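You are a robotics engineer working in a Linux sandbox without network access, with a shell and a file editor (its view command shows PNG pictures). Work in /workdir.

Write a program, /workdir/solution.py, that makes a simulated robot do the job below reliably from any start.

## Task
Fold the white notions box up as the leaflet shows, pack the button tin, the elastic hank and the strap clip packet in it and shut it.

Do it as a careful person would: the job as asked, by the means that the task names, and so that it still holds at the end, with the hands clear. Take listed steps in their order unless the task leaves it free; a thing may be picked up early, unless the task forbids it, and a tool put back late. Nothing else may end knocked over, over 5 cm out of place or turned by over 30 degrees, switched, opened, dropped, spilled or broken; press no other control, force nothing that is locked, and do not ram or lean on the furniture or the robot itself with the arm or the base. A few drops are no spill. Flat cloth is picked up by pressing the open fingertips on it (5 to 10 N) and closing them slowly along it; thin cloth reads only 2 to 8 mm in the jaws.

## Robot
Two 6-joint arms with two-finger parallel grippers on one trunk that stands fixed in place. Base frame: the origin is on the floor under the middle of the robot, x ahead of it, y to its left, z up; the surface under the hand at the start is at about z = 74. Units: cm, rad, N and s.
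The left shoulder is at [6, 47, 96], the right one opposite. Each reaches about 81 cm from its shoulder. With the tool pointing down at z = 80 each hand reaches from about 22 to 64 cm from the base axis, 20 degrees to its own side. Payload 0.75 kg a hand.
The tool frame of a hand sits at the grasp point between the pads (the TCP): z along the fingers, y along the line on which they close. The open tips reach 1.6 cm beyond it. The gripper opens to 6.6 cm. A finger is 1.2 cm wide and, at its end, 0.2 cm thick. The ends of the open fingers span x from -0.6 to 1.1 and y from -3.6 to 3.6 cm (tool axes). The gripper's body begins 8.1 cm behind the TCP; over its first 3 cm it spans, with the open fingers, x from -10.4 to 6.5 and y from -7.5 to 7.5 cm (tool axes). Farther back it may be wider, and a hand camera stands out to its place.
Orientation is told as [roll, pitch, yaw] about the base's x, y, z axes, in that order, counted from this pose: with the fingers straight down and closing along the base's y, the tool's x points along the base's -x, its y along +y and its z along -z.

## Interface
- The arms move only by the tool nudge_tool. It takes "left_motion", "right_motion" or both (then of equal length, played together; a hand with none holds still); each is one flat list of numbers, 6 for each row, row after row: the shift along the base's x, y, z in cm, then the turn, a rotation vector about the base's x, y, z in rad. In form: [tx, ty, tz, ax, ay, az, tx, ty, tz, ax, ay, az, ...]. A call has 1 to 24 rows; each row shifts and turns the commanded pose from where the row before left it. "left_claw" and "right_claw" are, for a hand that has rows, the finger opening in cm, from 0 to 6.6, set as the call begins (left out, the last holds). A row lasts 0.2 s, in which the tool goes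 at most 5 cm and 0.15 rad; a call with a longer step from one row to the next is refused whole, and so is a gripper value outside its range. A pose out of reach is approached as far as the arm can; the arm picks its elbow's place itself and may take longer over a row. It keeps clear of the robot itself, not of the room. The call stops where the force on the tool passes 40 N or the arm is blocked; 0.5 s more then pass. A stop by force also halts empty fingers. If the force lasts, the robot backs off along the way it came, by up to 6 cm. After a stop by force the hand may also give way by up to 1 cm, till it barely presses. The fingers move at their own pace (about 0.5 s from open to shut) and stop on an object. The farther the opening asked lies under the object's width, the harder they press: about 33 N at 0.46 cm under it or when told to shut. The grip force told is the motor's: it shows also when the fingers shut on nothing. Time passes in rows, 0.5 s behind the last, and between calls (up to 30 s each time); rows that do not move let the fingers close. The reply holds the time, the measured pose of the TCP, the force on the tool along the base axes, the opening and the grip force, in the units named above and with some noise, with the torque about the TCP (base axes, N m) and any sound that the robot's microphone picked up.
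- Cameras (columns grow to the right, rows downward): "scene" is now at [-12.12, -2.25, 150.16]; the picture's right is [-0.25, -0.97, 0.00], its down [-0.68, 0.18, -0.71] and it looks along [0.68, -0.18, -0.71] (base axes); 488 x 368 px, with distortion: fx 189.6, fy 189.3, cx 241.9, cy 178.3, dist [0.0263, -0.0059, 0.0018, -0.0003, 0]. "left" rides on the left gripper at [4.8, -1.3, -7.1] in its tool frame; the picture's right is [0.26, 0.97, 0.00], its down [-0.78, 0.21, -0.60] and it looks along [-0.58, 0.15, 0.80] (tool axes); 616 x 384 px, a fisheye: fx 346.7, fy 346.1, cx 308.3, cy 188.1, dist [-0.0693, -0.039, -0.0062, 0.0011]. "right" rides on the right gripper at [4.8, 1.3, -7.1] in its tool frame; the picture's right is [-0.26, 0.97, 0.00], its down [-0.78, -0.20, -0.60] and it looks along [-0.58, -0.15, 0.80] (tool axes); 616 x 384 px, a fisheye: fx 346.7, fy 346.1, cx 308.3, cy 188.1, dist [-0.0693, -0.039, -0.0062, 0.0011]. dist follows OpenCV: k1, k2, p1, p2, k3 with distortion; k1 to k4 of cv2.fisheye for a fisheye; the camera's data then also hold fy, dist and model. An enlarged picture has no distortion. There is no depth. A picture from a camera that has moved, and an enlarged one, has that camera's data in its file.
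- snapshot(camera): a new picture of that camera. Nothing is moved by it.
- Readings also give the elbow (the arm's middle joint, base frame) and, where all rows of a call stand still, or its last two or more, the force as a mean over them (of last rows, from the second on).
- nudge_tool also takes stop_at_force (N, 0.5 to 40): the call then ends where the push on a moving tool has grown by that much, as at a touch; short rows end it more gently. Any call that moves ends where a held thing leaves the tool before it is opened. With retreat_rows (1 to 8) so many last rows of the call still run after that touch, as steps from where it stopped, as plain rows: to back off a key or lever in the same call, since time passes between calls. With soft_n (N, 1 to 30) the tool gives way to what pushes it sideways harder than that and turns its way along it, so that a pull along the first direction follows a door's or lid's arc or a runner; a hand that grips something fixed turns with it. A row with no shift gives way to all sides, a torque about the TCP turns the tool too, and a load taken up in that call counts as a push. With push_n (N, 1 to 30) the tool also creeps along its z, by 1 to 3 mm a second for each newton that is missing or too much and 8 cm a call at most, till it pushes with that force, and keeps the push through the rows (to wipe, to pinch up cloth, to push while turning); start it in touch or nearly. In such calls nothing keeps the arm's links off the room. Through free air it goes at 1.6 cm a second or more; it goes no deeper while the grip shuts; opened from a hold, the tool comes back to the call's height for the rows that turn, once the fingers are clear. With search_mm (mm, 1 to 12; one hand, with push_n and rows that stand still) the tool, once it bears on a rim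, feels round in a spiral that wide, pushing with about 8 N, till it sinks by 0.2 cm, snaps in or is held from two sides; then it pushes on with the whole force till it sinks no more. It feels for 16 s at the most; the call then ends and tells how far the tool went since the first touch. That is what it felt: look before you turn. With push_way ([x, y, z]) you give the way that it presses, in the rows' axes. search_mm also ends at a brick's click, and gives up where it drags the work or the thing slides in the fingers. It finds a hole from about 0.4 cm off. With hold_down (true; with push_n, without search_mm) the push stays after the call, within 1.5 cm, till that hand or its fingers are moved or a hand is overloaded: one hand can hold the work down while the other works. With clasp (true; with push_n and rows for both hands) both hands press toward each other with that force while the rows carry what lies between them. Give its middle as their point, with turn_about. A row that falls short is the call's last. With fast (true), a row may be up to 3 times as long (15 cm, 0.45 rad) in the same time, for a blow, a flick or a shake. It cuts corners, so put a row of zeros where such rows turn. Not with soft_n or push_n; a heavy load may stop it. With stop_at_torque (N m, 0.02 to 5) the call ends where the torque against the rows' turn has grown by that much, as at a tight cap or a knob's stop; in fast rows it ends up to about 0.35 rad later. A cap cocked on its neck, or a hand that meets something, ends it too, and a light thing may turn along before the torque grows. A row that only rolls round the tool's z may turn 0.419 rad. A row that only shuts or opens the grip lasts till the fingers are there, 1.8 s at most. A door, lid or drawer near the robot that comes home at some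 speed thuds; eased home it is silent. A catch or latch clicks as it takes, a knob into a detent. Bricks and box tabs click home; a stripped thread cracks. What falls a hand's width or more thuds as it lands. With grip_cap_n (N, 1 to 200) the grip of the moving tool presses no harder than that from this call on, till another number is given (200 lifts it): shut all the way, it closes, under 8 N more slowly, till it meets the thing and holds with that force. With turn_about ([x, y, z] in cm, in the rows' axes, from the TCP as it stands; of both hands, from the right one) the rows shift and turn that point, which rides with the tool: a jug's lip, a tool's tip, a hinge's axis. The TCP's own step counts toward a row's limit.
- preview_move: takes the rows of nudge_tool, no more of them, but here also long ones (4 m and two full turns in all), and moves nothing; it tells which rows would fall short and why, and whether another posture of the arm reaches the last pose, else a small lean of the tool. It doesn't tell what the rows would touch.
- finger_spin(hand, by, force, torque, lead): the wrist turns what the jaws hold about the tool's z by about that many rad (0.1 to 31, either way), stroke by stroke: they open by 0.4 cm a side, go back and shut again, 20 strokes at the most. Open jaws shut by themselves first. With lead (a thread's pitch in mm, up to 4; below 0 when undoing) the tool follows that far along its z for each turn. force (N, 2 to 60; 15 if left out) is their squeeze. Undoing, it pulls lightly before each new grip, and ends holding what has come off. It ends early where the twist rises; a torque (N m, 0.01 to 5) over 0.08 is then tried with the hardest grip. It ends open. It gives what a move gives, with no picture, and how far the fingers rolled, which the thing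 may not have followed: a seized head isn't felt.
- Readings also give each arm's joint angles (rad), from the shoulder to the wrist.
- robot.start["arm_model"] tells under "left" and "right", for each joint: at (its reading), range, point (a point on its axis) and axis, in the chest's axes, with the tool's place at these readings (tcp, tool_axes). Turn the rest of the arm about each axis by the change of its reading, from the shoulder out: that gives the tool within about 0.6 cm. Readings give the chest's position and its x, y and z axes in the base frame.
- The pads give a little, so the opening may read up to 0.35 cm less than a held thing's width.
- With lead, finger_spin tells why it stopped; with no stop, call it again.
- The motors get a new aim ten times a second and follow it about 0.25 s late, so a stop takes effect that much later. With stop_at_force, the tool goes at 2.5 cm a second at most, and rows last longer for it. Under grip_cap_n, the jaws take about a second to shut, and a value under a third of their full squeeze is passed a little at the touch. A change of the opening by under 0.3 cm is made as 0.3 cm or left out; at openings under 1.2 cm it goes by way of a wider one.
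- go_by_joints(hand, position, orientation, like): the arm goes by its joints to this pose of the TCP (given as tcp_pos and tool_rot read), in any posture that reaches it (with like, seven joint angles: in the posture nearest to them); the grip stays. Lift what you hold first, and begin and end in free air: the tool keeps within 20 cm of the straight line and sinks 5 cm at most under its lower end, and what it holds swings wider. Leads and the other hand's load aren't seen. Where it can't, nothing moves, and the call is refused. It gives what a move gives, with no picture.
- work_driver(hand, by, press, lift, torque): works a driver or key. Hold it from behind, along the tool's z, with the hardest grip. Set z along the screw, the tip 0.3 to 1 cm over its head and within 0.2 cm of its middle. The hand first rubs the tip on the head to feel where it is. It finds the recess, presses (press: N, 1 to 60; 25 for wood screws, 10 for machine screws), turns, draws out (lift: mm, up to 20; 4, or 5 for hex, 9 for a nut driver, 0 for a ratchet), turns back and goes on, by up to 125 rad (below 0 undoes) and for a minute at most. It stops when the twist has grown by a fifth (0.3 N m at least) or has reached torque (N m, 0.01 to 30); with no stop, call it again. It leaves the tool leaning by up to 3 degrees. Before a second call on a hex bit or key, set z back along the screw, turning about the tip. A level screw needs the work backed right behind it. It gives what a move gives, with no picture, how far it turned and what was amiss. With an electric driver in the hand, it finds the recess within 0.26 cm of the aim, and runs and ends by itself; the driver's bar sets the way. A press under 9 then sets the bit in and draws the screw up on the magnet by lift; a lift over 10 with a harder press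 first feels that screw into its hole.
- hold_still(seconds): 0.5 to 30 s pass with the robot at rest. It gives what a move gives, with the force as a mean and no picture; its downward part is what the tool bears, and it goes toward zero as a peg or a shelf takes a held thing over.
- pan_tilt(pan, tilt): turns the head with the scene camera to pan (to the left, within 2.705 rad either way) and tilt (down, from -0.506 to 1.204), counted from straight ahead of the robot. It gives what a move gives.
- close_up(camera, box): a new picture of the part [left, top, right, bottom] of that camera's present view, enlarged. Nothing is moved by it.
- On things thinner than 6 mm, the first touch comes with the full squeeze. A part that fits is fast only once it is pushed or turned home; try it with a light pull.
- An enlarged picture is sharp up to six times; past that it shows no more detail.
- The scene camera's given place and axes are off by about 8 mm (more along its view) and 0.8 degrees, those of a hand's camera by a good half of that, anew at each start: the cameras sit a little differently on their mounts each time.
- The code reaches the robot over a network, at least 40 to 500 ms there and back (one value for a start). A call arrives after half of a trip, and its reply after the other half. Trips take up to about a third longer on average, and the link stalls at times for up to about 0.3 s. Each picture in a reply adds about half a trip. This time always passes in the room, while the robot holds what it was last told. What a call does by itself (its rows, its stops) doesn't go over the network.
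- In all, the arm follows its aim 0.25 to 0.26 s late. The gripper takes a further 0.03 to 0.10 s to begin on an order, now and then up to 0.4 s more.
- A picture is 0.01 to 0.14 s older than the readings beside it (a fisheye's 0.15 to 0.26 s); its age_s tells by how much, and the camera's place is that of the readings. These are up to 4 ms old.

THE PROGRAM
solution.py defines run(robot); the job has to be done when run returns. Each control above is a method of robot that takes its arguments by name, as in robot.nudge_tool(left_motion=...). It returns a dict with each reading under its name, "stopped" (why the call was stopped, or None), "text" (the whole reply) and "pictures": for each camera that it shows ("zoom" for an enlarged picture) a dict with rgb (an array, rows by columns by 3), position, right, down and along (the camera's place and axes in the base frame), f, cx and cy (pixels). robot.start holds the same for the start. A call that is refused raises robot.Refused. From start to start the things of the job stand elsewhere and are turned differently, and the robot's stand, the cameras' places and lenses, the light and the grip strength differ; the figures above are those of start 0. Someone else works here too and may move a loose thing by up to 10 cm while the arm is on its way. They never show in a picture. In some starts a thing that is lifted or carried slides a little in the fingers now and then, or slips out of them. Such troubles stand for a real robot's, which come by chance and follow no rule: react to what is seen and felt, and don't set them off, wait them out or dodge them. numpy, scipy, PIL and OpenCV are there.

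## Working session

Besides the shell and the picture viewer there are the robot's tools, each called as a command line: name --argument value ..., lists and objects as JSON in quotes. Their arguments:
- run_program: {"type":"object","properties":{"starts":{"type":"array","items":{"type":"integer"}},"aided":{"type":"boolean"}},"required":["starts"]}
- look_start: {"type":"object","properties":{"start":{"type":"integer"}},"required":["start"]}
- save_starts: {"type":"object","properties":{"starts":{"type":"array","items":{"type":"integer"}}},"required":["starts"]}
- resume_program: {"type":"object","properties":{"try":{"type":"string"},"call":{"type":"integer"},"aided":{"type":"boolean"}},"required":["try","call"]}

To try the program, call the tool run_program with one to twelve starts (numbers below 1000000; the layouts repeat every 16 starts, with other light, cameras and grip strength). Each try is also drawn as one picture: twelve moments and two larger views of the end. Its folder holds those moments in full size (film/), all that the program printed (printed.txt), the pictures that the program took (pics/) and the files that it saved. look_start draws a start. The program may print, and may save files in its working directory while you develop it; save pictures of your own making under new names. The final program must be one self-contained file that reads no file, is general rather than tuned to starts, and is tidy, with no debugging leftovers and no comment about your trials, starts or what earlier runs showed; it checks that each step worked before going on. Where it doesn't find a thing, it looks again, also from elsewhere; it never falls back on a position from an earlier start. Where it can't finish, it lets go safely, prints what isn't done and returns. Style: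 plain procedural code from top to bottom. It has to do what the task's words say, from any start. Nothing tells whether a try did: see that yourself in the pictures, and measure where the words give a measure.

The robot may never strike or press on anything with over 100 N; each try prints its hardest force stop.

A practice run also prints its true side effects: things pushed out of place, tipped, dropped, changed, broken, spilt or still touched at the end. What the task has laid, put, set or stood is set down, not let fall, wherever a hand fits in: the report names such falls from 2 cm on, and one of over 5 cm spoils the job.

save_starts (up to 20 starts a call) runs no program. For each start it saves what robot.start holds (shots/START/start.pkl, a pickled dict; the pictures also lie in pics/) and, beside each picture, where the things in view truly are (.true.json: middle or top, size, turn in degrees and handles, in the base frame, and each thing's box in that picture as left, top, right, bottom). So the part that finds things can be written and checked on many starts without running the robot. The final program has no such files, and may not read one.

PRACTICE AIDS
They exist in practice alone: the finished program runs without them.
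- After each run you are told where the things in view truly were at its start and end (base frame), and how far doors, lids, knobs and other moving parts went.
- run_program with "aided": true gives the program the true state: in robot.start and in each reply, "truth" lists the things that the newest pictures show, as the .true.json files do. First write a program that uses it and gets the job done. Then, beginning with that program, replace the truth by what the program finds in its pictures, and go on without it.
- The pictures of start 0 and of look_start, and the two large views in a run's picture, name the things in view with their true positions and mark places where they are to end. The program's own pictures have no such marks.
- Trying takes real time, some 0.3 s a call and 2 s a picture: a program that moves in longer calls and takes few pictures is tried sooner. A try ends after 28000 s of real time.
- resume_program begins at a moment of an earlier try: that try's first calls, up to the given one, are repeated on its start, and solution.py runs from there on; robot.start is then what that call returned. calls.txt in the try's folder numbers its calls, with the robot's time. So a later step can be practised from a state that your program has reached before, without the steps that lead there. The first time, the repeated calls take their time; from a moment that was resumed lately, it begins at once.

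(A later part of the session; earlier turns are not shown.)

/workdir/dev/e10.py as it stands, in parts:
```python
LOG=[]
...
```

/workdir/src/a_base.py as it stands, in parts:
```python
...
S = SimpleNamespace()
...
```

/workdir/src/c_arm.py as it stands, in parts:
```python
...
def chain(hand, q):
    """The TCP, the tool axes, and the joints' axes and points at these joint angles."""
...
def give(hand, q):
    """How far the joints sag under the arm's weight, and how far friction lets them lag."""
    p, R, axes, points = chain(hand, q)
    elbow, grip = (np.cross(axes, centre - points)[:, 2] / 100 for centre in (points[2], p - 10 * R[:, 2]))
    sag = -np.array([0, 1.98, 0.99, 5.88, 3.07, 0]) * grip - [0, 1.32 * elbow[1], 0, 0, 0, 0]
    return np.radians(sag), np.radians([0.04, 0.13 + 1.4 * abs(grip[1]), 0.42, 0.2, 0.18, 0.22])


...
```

```bash
cd /workdir; cat src/d_vision.py; cat dev/dbg.py; cat dev/e9.py; cat build.sh
```

```text
# ---------------------------------------------------------------- cameras

MOUNT_AT = np.array([4.82, 1.28, -7.09])
MOUNT_AXES = np.array([[-0.2560, 0.9667, 0.0], [-0.7758, -0.2054, -0.5966], [-0.5767, -0.1528, 0.8026]]).T


def project(cam, points):
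    """Pixels of points of the base frame."""
    d = np.atleast_2d(points) - cam['position']
    x, y, z = d @ cam['right'], d @ cam['down'], d @ cam['along']
    k = cam.get('dist')
    if cam.get('model') == 'fisheye':
        r = np.hypot(x, y) + 1e-12
        t = np.minimum(np.arctan2(r, z), 1.25)
        scale = t * (1 + k[0] * t ** 2 + k[1] * t ** 4 + k[2] * t ** 6 + k[3] * t ** 8) / r
        u, v = x * scale, y * scale
    else:
        u, v = x / z, y / z
        if cam.get('model') == 'radial':
            r2 = u * u + v * v
            scale = 1 + k[0] * r2 + k[1] * r2 ** 2 + k[4] * r2 ** 3
            u, v = (u * scale + 2 * k[2] * u * v + k[3] * (r2 + 2 * u * u),
                    v * scale + k[2] * (r2 + 2 * v * v) + 2 * k[3] * u * v)
    return np.column_stack([cam['cx'] + cam['f'] * u, cam['cy'] + cam.get('fy', cam['f']) * v])


def placed(picture, position, axes):
    return dict(picture, position=position, right=axes[:, 0], down=axes[:, 1], along=axes[:, 2])


def in_view(cam, points, border=4):
    rows, cols = cam['rgb'].shape[:2]
    u, v = project(cam, points).T
    d = points - cam['position']
    ahead = d @ cam['along'] > 0.52 * np.linalg.norm(d, axis=1)
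    return ahead & (u > border) & (u < cols - 1 - border) & (v > border) & (v < rows - 1 - border)


def hidden_by(solid, eye, points, margin):
    """Which of the sight lines to the points pass through the convex solid."""
    planes = ConvexHull(solid).equations
    start = planes[:, :3] @ eye + planes[:, 3] - margin
    rate = (points - eye) @ planes[:, :3].T
    t = -start / np.where(np.abs(rate) < 1e-9, 1e-9, rate)
    return np.where(rate < 0, t, 0).max(1).clip(0) < np.where(rate >= 0, t, 1).min(1).clip(None, 1)


def finger_solids(width):
    return [np.array([(x, side * (y + width / 2), z) for x, y, z in FINGER]) for side in (-1, 1)]


def robot_solids(hand):
    """Convex pieces of an arm and its hand, as they stand now."""
    p, R, _, points = chain(hand, read_joints(hand) + offset(hand))
    solids = [np.array(s) @ R.T + p for s in finger_solids(opening(hand)) + HAND_BODY]
    cube = np.array(block((-4, 4), (-4, 4), (-4, 4)))
    return solids + [np.vstack([points[a] + cube, points[b] + cube]) for a, b in ((1, 2), (2, 4))]


def shade(picture, blur=0.7):
    return np.log(cv2.GaussianBlur(picture['rgb'].astype(np.float32).mean(2), (0, 0), blur) + 8)


def find_edges(image, at, normal, reach):
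    """Along each normal, the best step from light to dark: its offset, its height and its light side."""
    offsets = np.arange(-reach - 2, reach + 2.1, 0.5)
    q = at[:, None] + offsets[None, :, None] * normal[:, None]
    line = map_coordinates(image, [q[..., 1], q[..., 0]], order=1, mode='nearest')
    drop, offsets = line[:, :-4] - line[:, 4:], offsets[2:-2]
    peak = (drop[:, 1:-1] >= drop[:, :-2]) & (drop[:, 1:-1] >= drop[:, 2:])
    k = (peak * np.minimum(drop[:, 1:-1], 0.35) * np.exp(-0.5 * (offsets[1:-1] / reach) ** 2)).argmax(1) + 1
    i = np.arange(len(k))
    a, b, c = drop[i, k - 1], drop[i, k], drop[i, k + 1]
    between = 0.5 * np.clip(0.5 * (a - c) / (a - 2 * b + c - 1e-9), -1, 1)
    return offsets[k] + between, b * peak[i, k - 1], line[i, k - 1]


def edge_normals(cam, points, along, out):
    """Pixels of edge points and the normals there that point to the outer side."""
    at = project(cam, points)
    tangent = project(cam, points + 0.01 * along) - at
    normal = np.column_stack([tangent[:, 1], -tangent[:, 0]]) / (np.linalg.norm(tangent, axis=1)[:, None] + 1e-12)
    return at, normal * np.sign(((project(cam, points + 0.01 * out) - at) * normal).sum(1))[:, None]


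def finger_edges(width):
    """Points on the outline of the open fingertips in the tool frame, and the ways along and into them."""
    points, along, inward = [], [], []
    for side in (-1, 1):
        for start, way, length, into in (((0.785, width / 2 + 0.2, 1.6), (0.229, 0.349, -1), 2.6, (-1, 0, 0)),
                                         ((-0.183, width / 2, 1.6), (-0.344, 0.09, -1), 2.6, (0, 1, 0)),
                                         ((-0.183, width / 2, 1.6), (1, 0, 0), 0.97, (0, 1, 0))):
            flip = np.array([1, side, 1])
            for t in np.arange(0.15, length - 0.1, 0.12):
                points.append(flip * (np.array(start) + t * np.array(way)))
                along.append(flip * way)
                inward.append(flip * into)
    return np.array(points), np.array(along), np.array(inward)


def find_mount(hand, picture):
    """Where the hand's camera sits, from the outline of the open fingers; None if that isn't clear."""
    flip = np.diag([1.0, 1.0 if hand == 'right' else -1.0, 1.0])
    axes = flip @ MOUNT_AXES @ np.diag([flip[1, 1], 1.0, 1.0])
    points, along, inward = finger_edges(opening(hand))
    image = shade(picture)
    prior = np.diag(1 / np.array([0.3, 0.3, 0.7, 0.005, 0.005, 0.007]) ** 2)

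    def camera(e):
        return placed(picture, flip @ MOUNT_AT + axes @ e[:3], axes @ turn(e[3:]))

    best = (0.6, None)
    for depth in (0.0, 1.0, -1.0):
        e = np.array([0, 0, depth, 0, 0, 0])
        for reach in (30, 18, 10, 5, 3, 2):
            at, normal = edge_normals(camera(e), points, along, inward)
            found, height, _ = find_edges(image, at, normal, reach)
            target, scale = at + found[:, None] * normal, max(0.5, reach / 4)
            for _ in range(3):
                miss, *nudged = [((project(camera(e + d), points) - target) * normal).sum(1)
                                 for d in [np.zeros(6), *(1e-5 * np.eye(6))]]
                J = (np.array(nudged) - miss).T / 1e-5
                weight = (height > 0.12) / (scale ** 2 + miss ** 2)
                e = e - np.linalg.solve(J.T @ (weight[:, None] * J) + prior, J.T @ (weight * miss) + prior @ e)
        share = np.mean((height > 0.12) & (np.abs(miss) < 1))
        if share > best[0]:
            best = (share, (camera(e)['position'], axes @ turn(e[3:])))
    return best[1]


def take(camera):
    """A picture, with what is needed to work out where it was taken from."""
    picture = dict(note(S.robot.snapshot(camera=camera))['pictures'][camera], source=camera)
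    picture['solids'] = [s for hand in HANDS if hand != camera for s in robot_solids(hand)]
    if camera == 'scene':
        S.overview = picture
    else:
        picture.update(joints=read_joints(camera), width=opening(camera))
    return picture


def take_close(centre, half_width):
    """An enlarged picture from the head camera, round a point of the base frame."""
    cam = camera_of(S.overview, S.x)[0]
    u, v = project(cam, centre)[0]
    w = half_width * cam['f'] / ((centre - cam['position']) @ cam['along'])
    rows, cols = cam['rgb'].shape[:2]
    u, v = np.clip(u, w, cols - w), np.clip(v, 0.75 * w, rows - 0.75 * w)
    box = [int(u - w), int(v - 0.75 * w), int(u + w), int(v + 0.75 * w)]
    picture = dict(note(S.robot.close_up(camera='scene', box=box))['pictures']['zoom'], source='scene')
    picture['solids'] = [s for hand in HANDS for s in robot_solids(hand)]
    return picture


def camera_of(picture, x, slack=0.0):
    """The camera of a picture as it truly stood, the own fingers before it, and the axes of its errors."""
    hand = picture['source']
    if hand == 'scene':
        position = picture['position'] + x[HEAD][:3]
        axes = turn(x[HEAD][3:]) @ np.column_stack([picture['right'], picture['down'], picture['along']])
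        return placed(picture, position, axes), [], (np.eye(3), np.tile(position, (3, 1)))
    p, R, axes, points = chain(hand, picture['joints'] + x[OFFSET[hand]] + slack)
    at, mount = S.arm[hand].mount
    return placed(picture, p + R @ at, R @ mount), [s @ R.T + p for s in finger_solids(picture['width'])], (axes, points)


# ---------------------------------------------------------------- seeing the box

SLACK = np.radians([0.12, 0.15, 0.25, 0.25, 0.3, 0.3])


def box_edges(picture, x, slack, margin):
    """The visible edge points: their numbers, places on their panels, pixels and outward normals."""
    cam, fingers, _ = camera_of(picture, x, slack)
    frames = panel_frames(x[PLACE], x[FOLDS])
    local, seen = seen_edges(frames, cam['position'])
    points = carried(frames, EDGE_PANEL, local)
    seen &= in_view(cam, points)
    for solid in fingers:
        seen &= ~hidden_by(solid, cam['position'], points, margin)
    for solid in picture['solids']:
        seen &= ~hidden_by(solid, cam['position'], points, margin + 0.2)
    which = np.flatnonzero(seen)
    Rs = frames[0][EDGE_PANEL[which]]
    out = np.einsum('nij,nj->ni', Rs, EDGE_OUT[which])
    return (which, local[which], *edge_normals(cam, points[which], np.cross(out, Rs[:, :, 2]), out))


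def edge_rates(picture, x, slack, which, local, normal):
    """Pixels of edge points, how they move along their normals with each unknown, and pixels per cm."""
    cam, _, (axes, pivots) = camera_of(picture, x, slack)
    frames = panel_frames(x[PLACE], x[FOLDS])
    panels = EDGE_PANEL[which]
    points = carried(frames, panels, local)
    at = project(cam, points)
    slope = np.column_stack([((project(cam, points + 1e-3 * e) - at) * normal).sum(1) * 1e3 for e in np.eye(3)])

    def about(axes, pivots):
        return np.einsum('nki,ni->nk', np.cross(axes[None], points[:, None] - pivots[None]), slope)

    J = np.zeros((len(points), len(x) + 6))
    J[:, :2] = slope[:, :2]
    J[:, 2:3] = about(UP[None], frames[1][:1])
    hinges = np.einsum('kij,kj->ki', frames[0], HINGE)
    J[:, FOLDS] = about(hinges, carried(frames, np.arange(len(NAMES)), PIVOT)) * CARRIES[panels]
    if picture['source'] == 'scene':
        J[:, HEAD] = -np.hstack([slope, about(axes, pivots)])
    else:
        J[:, OFFSET[picture['source']]] = J[:, -6:] = -about(axes, pivots)
    return at, J, np.linalg.norm(slope, axis=1)


def fit_box(picture, start, reach):
    """Fit the belief to a picture from a first guess, searching this many pixels for each edge."""
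    size = len(S.x)
    mean = np.r_[S.x, np.zeros(6)]
    prior = np.zeros((size + 6, size + 6))
    prior[:size, :size] = np.linalg.inv(S.cov)
    prior[size:, size:] = np.diag(SLACK ** -2)
    z = np.r_[start, np.zeros(6)]
    image = shade(picture)
    lit = np.percentile(image, 97) - 1.2
    fit = SimpleNamespace(share=0.0, count=0, picture=picture)
    for reach in [r for r in (40, 30, 20, 12, 8, 5, 3, 2, 2) if r <= reach]:
        which, local, at, normal = box_edges(picture, z[:size], z[size:], 0.1 + 0.01 * reach)
        if len(which) < 25:
            return fit
        found, height, light = find_edges(image, at, normal, reach)
        target, clear = at + found[:, None] * normal, (height > 0.12) & (light > lit)
        for _ in range(3):
            at, J, zoom = edge_rates(picture, z[:size], z[size:], which, local, normal)
            miss = ((at - target) * normal).sum(1)
            spread = np.hypot(max(0.4, reach / 4), 0.025 * zoom)
            weight = clear / (spread ** 2 + miss ** 2) / 6
            information = J.T @ (weight[:, None] * J) + prior
            z = z - np.linalg.solve(information, J.T @ (weight * miss) + prior @ (z - mean))
    fit.x, fit.slack, fit.cov = z[:size], z[size:], np.linalg.inv(information)[:size, :size]
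    fit.which, fit.at, fit.good = which, at, clear & (np.abs(miss) < 2 * spread)
    fit.share, fit.count = fit.good.mean(), fit.good.sum()
    fit.surprise = np.sqrt((z - mean) @ prior @ (z - mean))
    return fit


def accept(fit):
    S.x, S.cov = fit.x, fit.cov
    if fit.picture['source'] != 'scene':
        S.arm[fit.picture['source']].slack = fit.slack


import pickle, time
np.set_printoptions(precision=2, suppress=True, linewidth=200)
TN={'far side':'left side','near side':'right side','far front ear':'left front ear','near front ear':'right front ear','far back ear':'left back ear','near back ear':'right back ear','far wing':'left lid wing','near wing':'right lid wing','flap':'lid flap'}
D=SimpleNamespace(truth={},fresh=set(),n=0,calls=0)
_note=note
def note(r):
    D.calls+=1
    if r.get('truth') and r.get('pictures'):
        D.fresh=set()
        for t in r['truth']:
            n=t['name'].replace('white notions box','B'); D.truth[n]=t; D.fresh.add(n)
    if r.get('stopped'): print('   STOP',r['stopped'][:150])
    for l in r.get('text','').split('\n'):
        if l and not l.startswith(('stops so far','left_','right_','time_s','chest','head','left joints','right joints')) and l!='taken' and 'times; it has' not in l and not r.get('stopped'): print('   TEXT',l[:200])
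    return _note(r)
def tfold(n):
    t=D.truth.get('B '+TN.get(n,n)); return t['now'] if t else 0.0
def tplace():
    t=D.truth['B']; return np.array([t['centre'][0],t['centre'][1],wrap(np.radians(t['yaw']-180))])
def angles(tag=''):
    if 'B' not in D.truth: return
    t=D.truth['B']
    print(f'[{D.calls-1}]',tag,' '.join(f"{n.replace(' ','_')}={tfold(n):.0f}{'' if 'B '+TN.get(n,n) in D.fresh else '?'}" for n in NAMES[1:] if abs(tfold(n))>.9),'| box',t['centre'],t['yaw'],t['tilt'])
def use_truth(doubt=1.0):
    for n in NAMES[1:]:
        if abs(tfold(n))>1 or abs(fold(n))>1: expect(n,tfold(n),doubt if 'B '+TN.get(n,n) in D.fresh else 6)
def show(h,tag='',pt=TIP):
    p,R=pose_now(h); a=pose_aimed(h)
    print(f"[{D.calls-1}] {tag} {h} tip",in_box(p+R@pt),'off',(p+R@pt-a[0]-a[1]@pt)@box_axes(),'F',np.array(S.reading[h+'_force']).round(0),'w',opening(h))
def overlay(fit,name=None):
    im=fit.picture['rgb'][:,:,::-1].copy()
    if fit.count:
        for u,g in zip(fit.at,fit.good): cv2.circle(im,tuple(u.round().astype(int)),1,(0,0,255) if g else (255,128,0),-1)
    D.n+=1; cv2.imwrite(f'ov_{D.calls-1:03d}_{name or fit.picture["source"]}.jpg',im)
def report(fit,tag=''):
    overlay(fit)
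    if fit.count: print(f'[{D.calls-1}] fit',tag,fit.picture['source'],f'share {fit.share:.2f} n {fit.count} sur {fit.surprise:.1f} place',fit.x[:2],f'{np.degrees(fit.x[2]):.1f}',' '.join(f"{n.replace(' ','_')}={np.degrees(fit.x[FOLDS][k]):.0f}" for k,n in enumerate(NAMES) if abs(fit.x[FOLDS][k])>.03))
    else: print('fit failed',tag)
def peek(pt=(0,0,2),half=14,tag=''):
    p=take_close(at_box(pt),half); angles(tag); return p
def dlook(h,reach=12,tag=''):
    p=take(h); use_truth(); f=fit_box(p,S.x,reach); report(f,tag)
    if f.share>.5: accept(f)
    return f
def setup(robot):
    S.robot=robot; note(robot.start); reset_belief(); S.arm={h:load_arm(h) for h in HANDS}
    for h in HANDS: start_from_here(h)
def save_state(name='state'):
    pickle.dump((S.x,S.cov,S.arm,{k:v for k,v in S.__dict__.items() if k not in('robot','reading','x','cov','arm')},D.truth,D.calls),open(f'{name}.pkl','wb'))
def load_state(robot,path):
    S.robot=robot; S.x,S.cov,S.arm,rest,D.truth,D.calls=pickle.load(open(path,'rb')); S.__dict__.update(rest); D.calls-=1; note(robot.start)
def dcalib(robot):
    setup(robot)
    travel({h:(np.array([28,36*s,100.]),tool_axes([0,0,-1],[0,1,0])) for h,s in (('left',1),('right',-1))})
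    note(robot.pan_tilt(pan=0.0,tilt=0.9)); take('scene')
    S.x[PLACE]=tplace()
    f=fit_box(take_close(at_box([0,-7,0]),32),S.x,30); report(f); accept(f)
    for h,s in (('left',1),('right',-1)):
        for k,(pt,fi,cl) in enumerate((([-3,4*s-3,10],[.2,-.35*s,-1],[s,.6,0]),([-6,6*s-4,8],[.05,-.1*s,-1],[0,1,0]),([0,4*s-4,8],[.3,-.5*s,-1],[s,-.4,0]))):
            travel({h:box_pose(pt,fi,cl)})
            p=take(h)
            if k==0: S.arm[h].mount=find_mount(h,p); print(S.arm[h].mount[0])
            f=fit_box(p,S.x,40); report(f); accept(f)
        travel({h:box_pose([-6,22*s,18],[0,0,-1],[s,.6,0])})
        print(h,np.degrees(S.x[OFFSET[h]]))
def run(robot):
    load_state(robot,'/workdir/runs/015_start10/state.pkl')
    h='left'
    def P(x,z,phi,w,y=4):
        t=np.radians(phi); return box_pose([x,y,z],[-np.sin(t),0,-np.cos(t)],[np.cos(t),0,-np.sin(t)],np.array([.3,w/2,1.6]))
    def inner():
        p,R=pose_now(h); return in_box(p+R@[.3,opening(h)/2,1.6])
    def sh(tag):
        w=opening(h); p,R=pose_now(h)
        print(f'[{D.calls-1}]',tag,'in',inner(),'out',in_box(p+R@[.3,-w/2,1.6]),'w',w,'grip',S.reading[h+'_grasp_force'],'F',np.array(S.reading[h+'_force']).round(0),np.array(S.reading[h+'_moment']))
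    pk=lambda: peek((-8,0,1),14)
    travel({h:P(-6.2,3,-2.5,6.6)},{h:6.6})
    loosen(1); dlook(h,40)
    glide(h,[P(-6.3,1.2,-2.5,6.6)]); in_free_air(h); settle(h,P(-6.3,1.2,-2.5,6.6))
    glide(h,[P(-6.3,-.1,-2.5,6.6)]); sh('down'); z0=inner()[2]
    glide(h,[P(-6.4,z0-.55,-2.3,5.7)],.3,5.6,grip_cap_n=13); sh('closed')
    glide(h,[P(-6.6,z0-.7,3,5.2),P(-6.9,z0-.8,20,4.9),P(-7.1,z0-.7,42,4.6)],2,4.3); sh('rolled'); pk()
    glide(h,[P(-7.1,z0-.5,40,6.6)],2,6.6); sh('open'); pk()
    glide(h,[P(-7.2,z0-.5,20,6.6),P(-7.2,z0-.45,0,6.6)],2); sh('back'); pk()
    for w in (4.5,3.8,3.2,2.6,2,1.4,.8,0):
        glide(h,[P(-7.3,z0-.5,0,w)],1,w,grip_cap_n=200); sh(w); pk()
    for phi in (10,20,30):
        glide(h,[P(-7.3,z0-.5,phi,0.2)],1); sh(phi); pk()
        glide(h,[P(-7.3,z0-.5,phi-15,2.5)],1,2.5); sh('free'); pk()
        glide(h,[P(-7.3,z0-.5,phi-15,0.2)],1,0)
    glide(h,[P(-7.3,z0-.5,0,2.5)],1,2.5); sh('free'); pk()
    note(robot.hold_still(seconds=30)); pk()
#!/bin/bash
cd /workdir; cat src/*.py dev/dbg.py $1 > solution.py; python3 -m py_compile solution.py
```

View /workdir/start0/pics/000_scene.png

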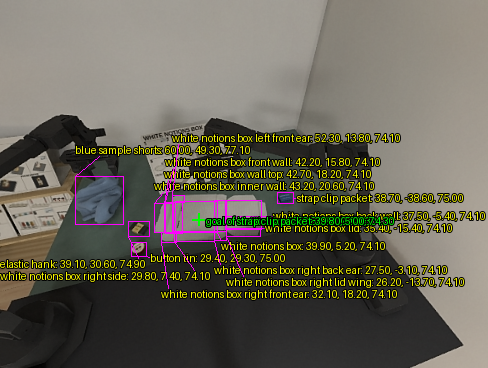

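```bash
cd /workdir; ls runs; cat shots/10/pics/000_scene.true.json 2>/dev/null | head -c 5000; ls shots/10 shots/10/pics; cat dev/lib.py; cat dev/e10.py
```

```text
002_start1
003_start12
004_start10
005_start10
006_start10
007_start10
008_start10
008_start14
008_start8
009_start10
009_start3
010_start10
011_start10
012_start10
013_start10
013_start3
014_start10
014_start21
015_start10
016_start10
017_start10
018_start10
019_start10
020_start10
021_start10
022_start10
023_start10
{"time_s": 0.0, "things": [{"name": "white notions box", "centre": [40.4, 8.5, 74.1], "size": [16.3, 17.3, 0.3], "yaw": 180.0, "tilt": 0, "foot_top_z": [74.0, 74.3], "box": [202, 151, 256, 191]}, {"name": "button tin", "centre": [33.7, 36.0, 75.0], "size": [5.0, 5.0, 2.1], "yaw": -88.0, "tilt": 0, "foot_top_z": [74.0, 76.1], "box": [139, 172, 156, 187]}, {"name": "white notions box inside", "top": [40.4, 8.3, 74.3], "size": [13.6, 13.6], "yaw": 180.0}, {"name": "elastic hank", "centre": [44.0, 38.2, 74.9], "size": [7.8, 4.0, 1.8], "yaw": -96.0, "tilt": 0, "foot_top_z": [74.0, 75.8], "box": [138, 149, 162, 162]}, {"name": "strap clip packet", "centre": [42.7, -33.1, 75.0], "size": [6.2, 4.2, 2.0], "yaw": -77.0, "tilt": 0, "foot_top_z": [74.0, 76.0], "box": [337, 164, 360, 178]}, {"name": "white notions box inner wall", "centre": [40.4, 24.2, 74.1], "handles": [[40.4, 25.5, 74.1]], "moves": "turns", "axis": [1.0, 0.0, 0.0], "pivot": [40.4, 22.1, 74.1], "now": 0.0, "shut_open": [90.0, 0.0], "box": [176, 150, 196, 186]}, {"name": "white notions box wall top", "centre": [40.4, 21.8, 74.1], "moves": "turns", "axis": [1.0, 0.0, 0.0], "pivot": [40.4, 21.4, 74.1], "now": -0.0, "shut_open": [90.0, 0.0], "box": [188, 151, 198, 186]}, {"name": "white notions box front wall", "centre": [40.4, 19.3, 74.1],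 "moves": "turns", "axis": [1.0, 0.0, 0.0], "pivot": [40.4, 17.1, 74.1], "now": -0.0, "shut_open": [90.0, 0.0], "box": [189, 150, 209, 188]}, {"name": "white notions box right front ear", "centre": [30.1, 19.5, 74.1], "handles": [[30.5, 21.6, 74.1]], "moves": "turns", "axis": [1.0, 0.0, 0.0], "pivot": [30.0, 16.8, 74.1], "now": -0.0, "shut_open": [90.0, 0.0], "box": [185, 187, 203, 199]}, {"name": "white notions box left front ear", "centre": [50.7, 19.5, 74.1], "handles": [[49.8, 21.6, 74.1]], "moves": "turns", "axis": [1.0, 0.0, 0.0], "pivot": [50.8, 16.8, 74.1], "now": -0.0, "shut_open": [90.0, 0.0], "box": [196, 142, 212, 151]}, {"name": "white notions box right back ear", "centre": [30.1, -2.3, 74.1], "handles": [[30.5, -4.1, 74.1]], "moves": "turns", "axis": [-1.0, 0.0, 0.0], "pivot": [30.0, 0.1, 74.1], "now": 0.0, "shut_open": [90.0, 0.0], "box": [252, 192, 267, 203]}, {"name": "white notions box right side", "centre": [30.1, 8.5, 74.1], "moves": "turns", "axis": [0.0, 1.0, 0.0], "pivot": [32.3, 8.5, 74.1], "now": 0.0, "shut_open": [90.0, 0.0], "box": [201, 187, 252, 203]}, {"name": "white notions box right lid wing", "centre": [31.0, -12.9, 74.1], "handles": [[30.0, -13.9, 74.1]], "moves": "turns", "axis": [0.0, 1.0, 0.0], "pivot": [32.7, -12.7, 74.1], "now": 0.0, "shut_open": [90.0, 0.0], "box": [268, 190, 313, 204]}, {"name": "white notions box back wall", "centre": [40.4, -2.4, 74.1], "moves": "turns", "axis": [-1.0, 0.0, 0.0], "pivot": [40.4, -0.2, 74.1], "now": -0.0, "shut_open": [90.0, 0.0], "box": [253, 154, 267, 192]}, {"name": "white notions box lid", "centre": [40.4, -12.7, 74.1], "moves": "turns", "axis": [-1.0, 0.0, 0.0], "pivot": [40.4, -4.5, 74.1], "now": 0.0, "shut_open": [90.0, 0.0], "box": [266, 155, 315, 195]}, {"name": "white notions box left side",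 "centre": [50.7, 8.4, 74.1], "moves": "turns", "axis": [0.0, -1.0, 0.0], "pivot": [48.6, 8.4, 74.1], "now": 0.0, "shut_open": [90.0, 0.0], "box": [210, 142, 255, 153]}]}shots/10:
pics
start.pkl

shots/10/pics:
000_left.json
000_left.png
000_left.true.json
000_right.json
000_right.png
000_right.true.json
000_scene.json
000_scene.png
000_scene.true.json
import glob,pickle,sys
_src=''.join(open(f).read() for f in sorted(glob.glob('/workdir/src/*.py')))
exec(_src)
np.set_printoptions(precision=2,suppress=True,linewidth=200)
LOG=[]
def run(robot):
    load_state(robot,'/workdir/runs/015_start10/state.pkl')
    h='left'; arm=S.arm[h]
    def step(d,rot=(0,0,0)):
        arm.sent=arm.sent[0]+np.array(d,float),turn(np.array(rot,float))@arm.sent[1]
        r=note(robot.nudge_tool(left_motion=[*map(float,d),*map(float,rot)]+[0.]*6))
        q=read_joints(h); c=solve_joints(h,arm.sent,q)[0]
        LOG.append((k,q,c,np.r_[r[h+'_force'],r[h+'_moment']]))
        print(k,d,rot,in_box(tip_now(h)),np.degrees(c+give(h,q)[0]-q),LOG[-1][3])
    for k,(pt,fi) in enumerate((([-15.5,12,0],[0,0,-1]),([-15.5,0,0],[-.5,-.2,-1]))):
        P=lambda z: box_pose(np.array(pt)+[0,0,z],fi,[1,0,0])
        travel({h:P(4)},{h:0}); glide(h,[P(1)]); in_free_air(h); glide(h,[P(0)])
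        for i in range(3): step([0,0,-.3])
        rad=unit(np.r_[tip_now(h)[:2]-[6,47],0]); tan=np.cross(UP,rad)
        for d in (1,1,1,-2,-2,-1,-1,3): step((d*.7*tan).round(2))
        for d in (1,1,-2,-1,-1,2): step((d*.25*rad).round(2))
        for a in (tan,rad,UP):
            for d in (1,-2,1): step([0,0,0],(d*.04*a).round(3))
        for i in range(3): step([0,0,.4])
        shift(h,[0,0,5]); arm.moves=0; in_free_air(h)
    pickle.dump((LOG,S.arm),open('log.pkl','wb'))
```

```bash
cd /workdir; cat > dev/fitk.py <<'E'
exec(open('/workdir/dev/lib.py').read())
LOG,S.arm=pickle.load(open('/workdir/runs/023_start10/log.pkl','rb'))
h='left'
for cfg in (0,1):
    E=[];T=[]
    for k,q,c,W in LOG:
        if k!=cfg: continue
        p,R,axes,pts=chain(h,q)
        tau=np.cross(axes,(p-pts)/100)@W[:3]+axes@W[3:]
        E.append(c+give(h,q)[0]-q);T.append(tau)
        print(k,np.degrees(E[-1]),tau,W)
    E=np.array(E);T=np.array(T)
    for j in range(6):
        A=np.c_[E[:,j],np.ones(len(E))]; s=np.linalg.lstsq(A,-T[:,j],rcond=None)[0]
        print(cfg,j,s,np.std(A@s+T[:,j]),np.std(T[:,j]))
E
python3 dev/fitk.py | tail -42
```

```text
0 [ 1.08  1.35  0.03 -0.52 -1.24  4.8 ] [-0.12  1.71  0.11  0.12 -0.63  0.11] [ 1.   -1.4  -7.   -0.21 -0.1   0.13]
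0 0 [48.92 -0.68] 0.35348645674367946 1.2369139316879414
0 1 [66.14 -0.97] 3.321815609991711 3.357926193318446
0 2 [299.35  -0.49] 0.637998681418182 1.6629558740627406
0 3 [26.37  0.06] 0.4602837655058995 0.47958712174739787
0 4 [-232.31   -5.38] 1.1749738889381363 1.5896977142048774
0 5 [-7.04  0.6 ] 0.1420152838153056 0.22945139179405172
1 [ 0.15  1.06  0.04  0.35 -0.36 -0.61] [ 0.41 -2.    1.77 -0.34  2.14 -0.01] [-4.8   7.5   8.8   0.14 -0.02 -0.09]
1 [ 0.23  1.38  0.07  0.35 -0.7  -0.8 ] [ 0.14 -3.61  1.59 -0.33  2.7  -0.01] [-5.1   9.5  13.4   0.21 -0.04 -0.12]
1 [ 0.33  1.75 -0.01  0.27 -0.95 -0.92] [ 0.48 -5.32  1.9  -0.21  3.61  0.04] [-7.6  12.2  18.9   0.24 -0.15 -0.04]
1 [-0.38  1.66 -0.05 -0.28 -1.01 -1.2 ] [ 1.21 -5.02  2.38  0.12  3.9   0.17] [-9.8  11.9  18.7   0.16 -0.1   0.14]
1 [-1.18  1.66 -0.17 -0.61 -0.94 -1.55] [ 2.55 -3.82  3.    0.48  3.96  0.23] [-12.5   10.    16.     0.07  -0.05   0.25]
1 [-1.97  1.68 -0.34 -0.95 -0.82 -1.47] [ 2.92 -4.19  2.65  0.84  3.98  0.27] [-12.9    8.7   16.6    0.03   0.02   0.31]
1 [-0.31  1.29  0.54 -0.13 -1.71 -0.83] [-0.44 -7.09 -1.48  0.65  2.53  0.09] [-0.9   5.   19.7   0.41  0.33 -0.25]
1 [ 1.3   1.52  0.32  0.3  -1.33 -0.37] [-2.65 -6.96 -1.98 -0.15  1.73  0.01] [ 3.9   7.1  18.6   0.48  0.2  -0.34]
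1 [ 2.11  1.58  0.34  0.62 -1.28 -0.28] [-3.13 -7.71 -2.09 -0.31  1.87 -0.05] [ 4.4   8.7  20.6   0.46  0.15 -0.39]
1 [ 2.94  1.6   0.39  0.95 -1.39 -0.42] [-4.28 -7.84 -2.06 -0.7   1.82 -0.06] [ 6.4  10.8  21.2   0.52  0.2  -0.45]
1 [ 0.48  1.74 -0.19 -0.25 -0.72 -1.2 ] [ 0.13 -5.51  2.06 -0.12  3.72  0.18] [-7.7  13.2  19.7   0.19 -0.09  0.13]
1 [ 0.58  1.94 -0.69 -0.34 -0.72 -0.69] [ 0.14 -5.11  2.2  -0.13  3.66  0.18] [-7.7  13.1  18.7   0.14 -0.06  0.15]
1 [ 0.63  1.95 -0.77 -0.08 -1.2  -0.67] [ 0.45 -4.87  3.6  -0.43  4.57  0.2 ] [-10.3   16.6   20.2    0.2   -0.04   0.13]
1 [ 0.48  1.44  0.36 -0.02 -1.37 -1.05] [-1.36 -7.55 -2.    0.5   2.19  0.12] [ 1.1   5.5  20.3   0.44  0.27 -0.21]
1 [ 0.4   1.36  0.62 -0.09 -1.1  -1.04] [-1.32 -7.03 -2.69  0.63  1.44  0.08] [ 2.4   2.8  17.6   0.38  0.19 -0.2 ]
1 [ 0.33  1.3   0.81 -0.3  -0.82 -0.84] [-1.04 -6.6  -3.91  0.98  0.47  0.02] [ 4.2  -1.8  14.4   0.32  0.16 -0.22]
1 [ 0.49  1.73 -0.19 -0.31 -0.77 -0.55] [-0.01 -5.28  1.96 -0.15  3.52  0.15] [-7.2  12.9  18.8   0.14 -0.11  0.14]
1 [ 0.41  1.73 -0.27 -0.41 -0.53 -0.53] [-0.02 -5.23  1.81 -0.13  3.49  0.1 ] [-6.8  12.5  18.4   0.11 -0.1   0.09]
1 [ 0.43  1.62  0.24  0.43 -1.25 -1.63] [-1.72 -7.67 -1.53  0.25  2.42  0.13] [ 0.8   7.8  21.5   0.47  0.26 -0.21]
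1 [ 0.57  1.88 -0.5  -0.58 -0.45 -0.41] [ 0.08 -5.27  1.96 -0.13  3.55  0.13] [-7.3  12.8  18.8   0.12 -0.08  0.11]
1 [ 0.52  1.33  0.27 -0.36 -1.55 -0.53] [-1.31 -6.45 -1.09  0.36  2.27  0.16] [ 0.1   6.7  18.4   0.33  0.37 -0.11]
1 [ 0.45  1.89 -0.19  0.04 -0.48 -1.18] [-0.01 -5.19  1.65 -0.35  3.35  0.02] [-6.3  12.1  18.1   0.24 -0.18 -0.06]
1 [ 0.65  1.37  0.39 -0.32 -1.57 -0.97] [-1.07 -6.05 -0.27  0.23  2.68  0.15] [-1.5   8.4  18.3   0.27  0.31 -0.09]
1 [ 0.54  1.36  0.58  0.28 -1.69 -0.51] [-1.23 -6.79 -2.    0.38  1.85  0.01] [ 1.5   4.6  18.    0.39  0.25 -0.31]
1 [ 0.41  1.76 -0.24 -0.37 -0.66 -1.29] [ 0.73 -4.38  2.19  0.01  3.4   0.16] [-8.3  11.3  16.4   0.1  -0.13  0.17]
1 [ 0.38  1.52  0.27  0.14 -1.19 -0.63] [-1.   -6.67 -2.1   0.47  1.74  0.03] [ 1.3   3.7  17.4   0.39  0.2  -0.27]
1 [ 0.37  1.06  0.22 -0.07 -0.73 -0.42] [-1.22 -4.69 -2.65  0.49  0.42 -0.  ] [ 3.8  -0.2  10.5   0.25  0.19 -0.22]
1 [ 0.37  0.54  0.26 -0.3  -0.4  -0.29] [-0.95 -3.26 -2.09  0.46 -0.03  0.04] [ 2.8  -0.7   6.7   0.08  0.    0.  ]
1 [ 0.27  0.11  0.24 -0.28  0.06 -0.36] [-0.72 -1.4  -1.73  0.34 -0.58 -0.02] [ 3.1  -2.3   1.6  -0.03  0.03 -0.01]
1 0 [88.38 -0.15] 0.7157111157130999 1.4613760856444458
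1 1 [97.36  2.96] 1.4817727964401801 1.62651000105253
1 2 [290.64  -0.45] 1.031119204838424 2.1890533365944256
1 3 [29.77 -0.09] 0.35815426490426655 0.41361389493912204
1 4 [17.47 -2.21] 1.2739707595990077 1.2807940259920327
1 5 [7.84 0.02] 0.06877147590373472 0.08659109060153469
```

```bash
cd /workdir; cat dev/ortho.py; cat mont.py; python3 -c "
import numpy as np
np.set_printoptions(precision=1,suppress=True)
print(np.load('dev/boxposes.npy'))"; ls tmp | head -50
```

```text
import sys; sys.path.insert(0,'/workdir/dev')
from lib0 import *
def loadpic(f):
    c=json.load(open(f[:-4]+'.json'))
    for k in ('position','right','down','along'): c[k]=np.array(c[k])
    c['rgb']=cv2.imread(f)[:,:,::-1].copy(); return c
def ortho(c,x0,x1,y0,y1,s,z=74.3):
    xs=np.arange(x1,x0,-1/s); ys=np.arange(y1,y0,-1/s)
    X,Y=np.meshgrid(xs,ys,indexing='ij')
    uv=project(c,np.column_stack([X.ravel(),Y.ravel(),np.full(X.size,z)])).astype(np.float32).reshape(X.shape+(2,))
    return cv2.remap(c['rgb'],uv[...,0],uv[...,1],cv2.INTER_LINEAR)
if __name__=='__main__':
    ims=[]
    for i in range(16):
        s=pickle.load(open(f'shots/{i}/start.pkl','rb'))
        im=ortho(s['pictures']['scene'],10,80,-60,60,3.3,74)[:,:,::-1].copy()
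        for x in range(20,80,10): cv2.line(im,(0,int((80-x)*3.3)),(12,int((80-x)*3.3)),(0,255,255),1); cv2.putText(im,str(x),(13,int((80-x)*3.3)+4),0,.35,(0,255,255))
        cv2.line(im,(198,0),(198,240),(0,255,255),1)
        cv2.putText(im,str(i),(350,25),0,0.8,(0,0,255),2)
        ims.append(im)
    cv2.imwrite('tmp/m.png',np.vstack([np.hstack(ims[r*4:r*4+4]) for r in range(4)]))
import sys,cv2,numpy as np
def mont(files,out,cols=2,scale=1.0,label=True):
    ims=[]
    for f in files:
        im=cv2.imread(f)
        if scale!=1: im=cv2.resize(im,None,fx=scale,fy=scale,interpolation=cv2.INTER_CUBIC if scale>1 else cv2.INTER_AREA)
        if label: cv2.putText(im,f.split('/')[-1][:-4],(3,14),0,0.5,(0,255,255),1)
        ims.append(im)
    h=max(i.shape[0] for i in ims); w=max(i.shape[1] for i in ims)
    rows=(len(ims)+cols-1)//cols
    M=np.zeros((rows*h,cols*w,3),np.uint8)
    for k,im in enumerate(ims):
        M[k//cols*h:k//cols*h+im.shape[0],k%cols*w:k%cols*w+im.shape[1]]=im
    cv2.imwrite(out,M)
if __name__=='__main__':
    mont(sys.argv[4:],sys.argv[1],int(sys.argv[2]),float(sys.argv[3]))
[[39.9  5.2 -0.2]
 [34.7  0.9 -0.3]
 [42.1 -0.  -0.4]
 [49.2 11.4 -0. ]
 [44.3 12.3  0.2]
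 [43.3 -1.1 -0.6]
 [40.2  2.2 -0.4]
 [45.2  8.4  0.3]
 [42.9 -2.4 -0. ]
 [46.   0.3  0.1]
 [40.4  8.5 -0. ]
 [40.3  7.8  0. ]
 [39.8  9.6 -0.2]
 [45.8 -7.4 -0.2]
 [37.5  8.5 -0.1]
 [48.8  3.1 -0. ]]
m.png
m2.png
scene0.png
scene1.png
x.png
```

```bash
cd /workdir; python3 dev/ortho.py
```

```text
(no output)
```

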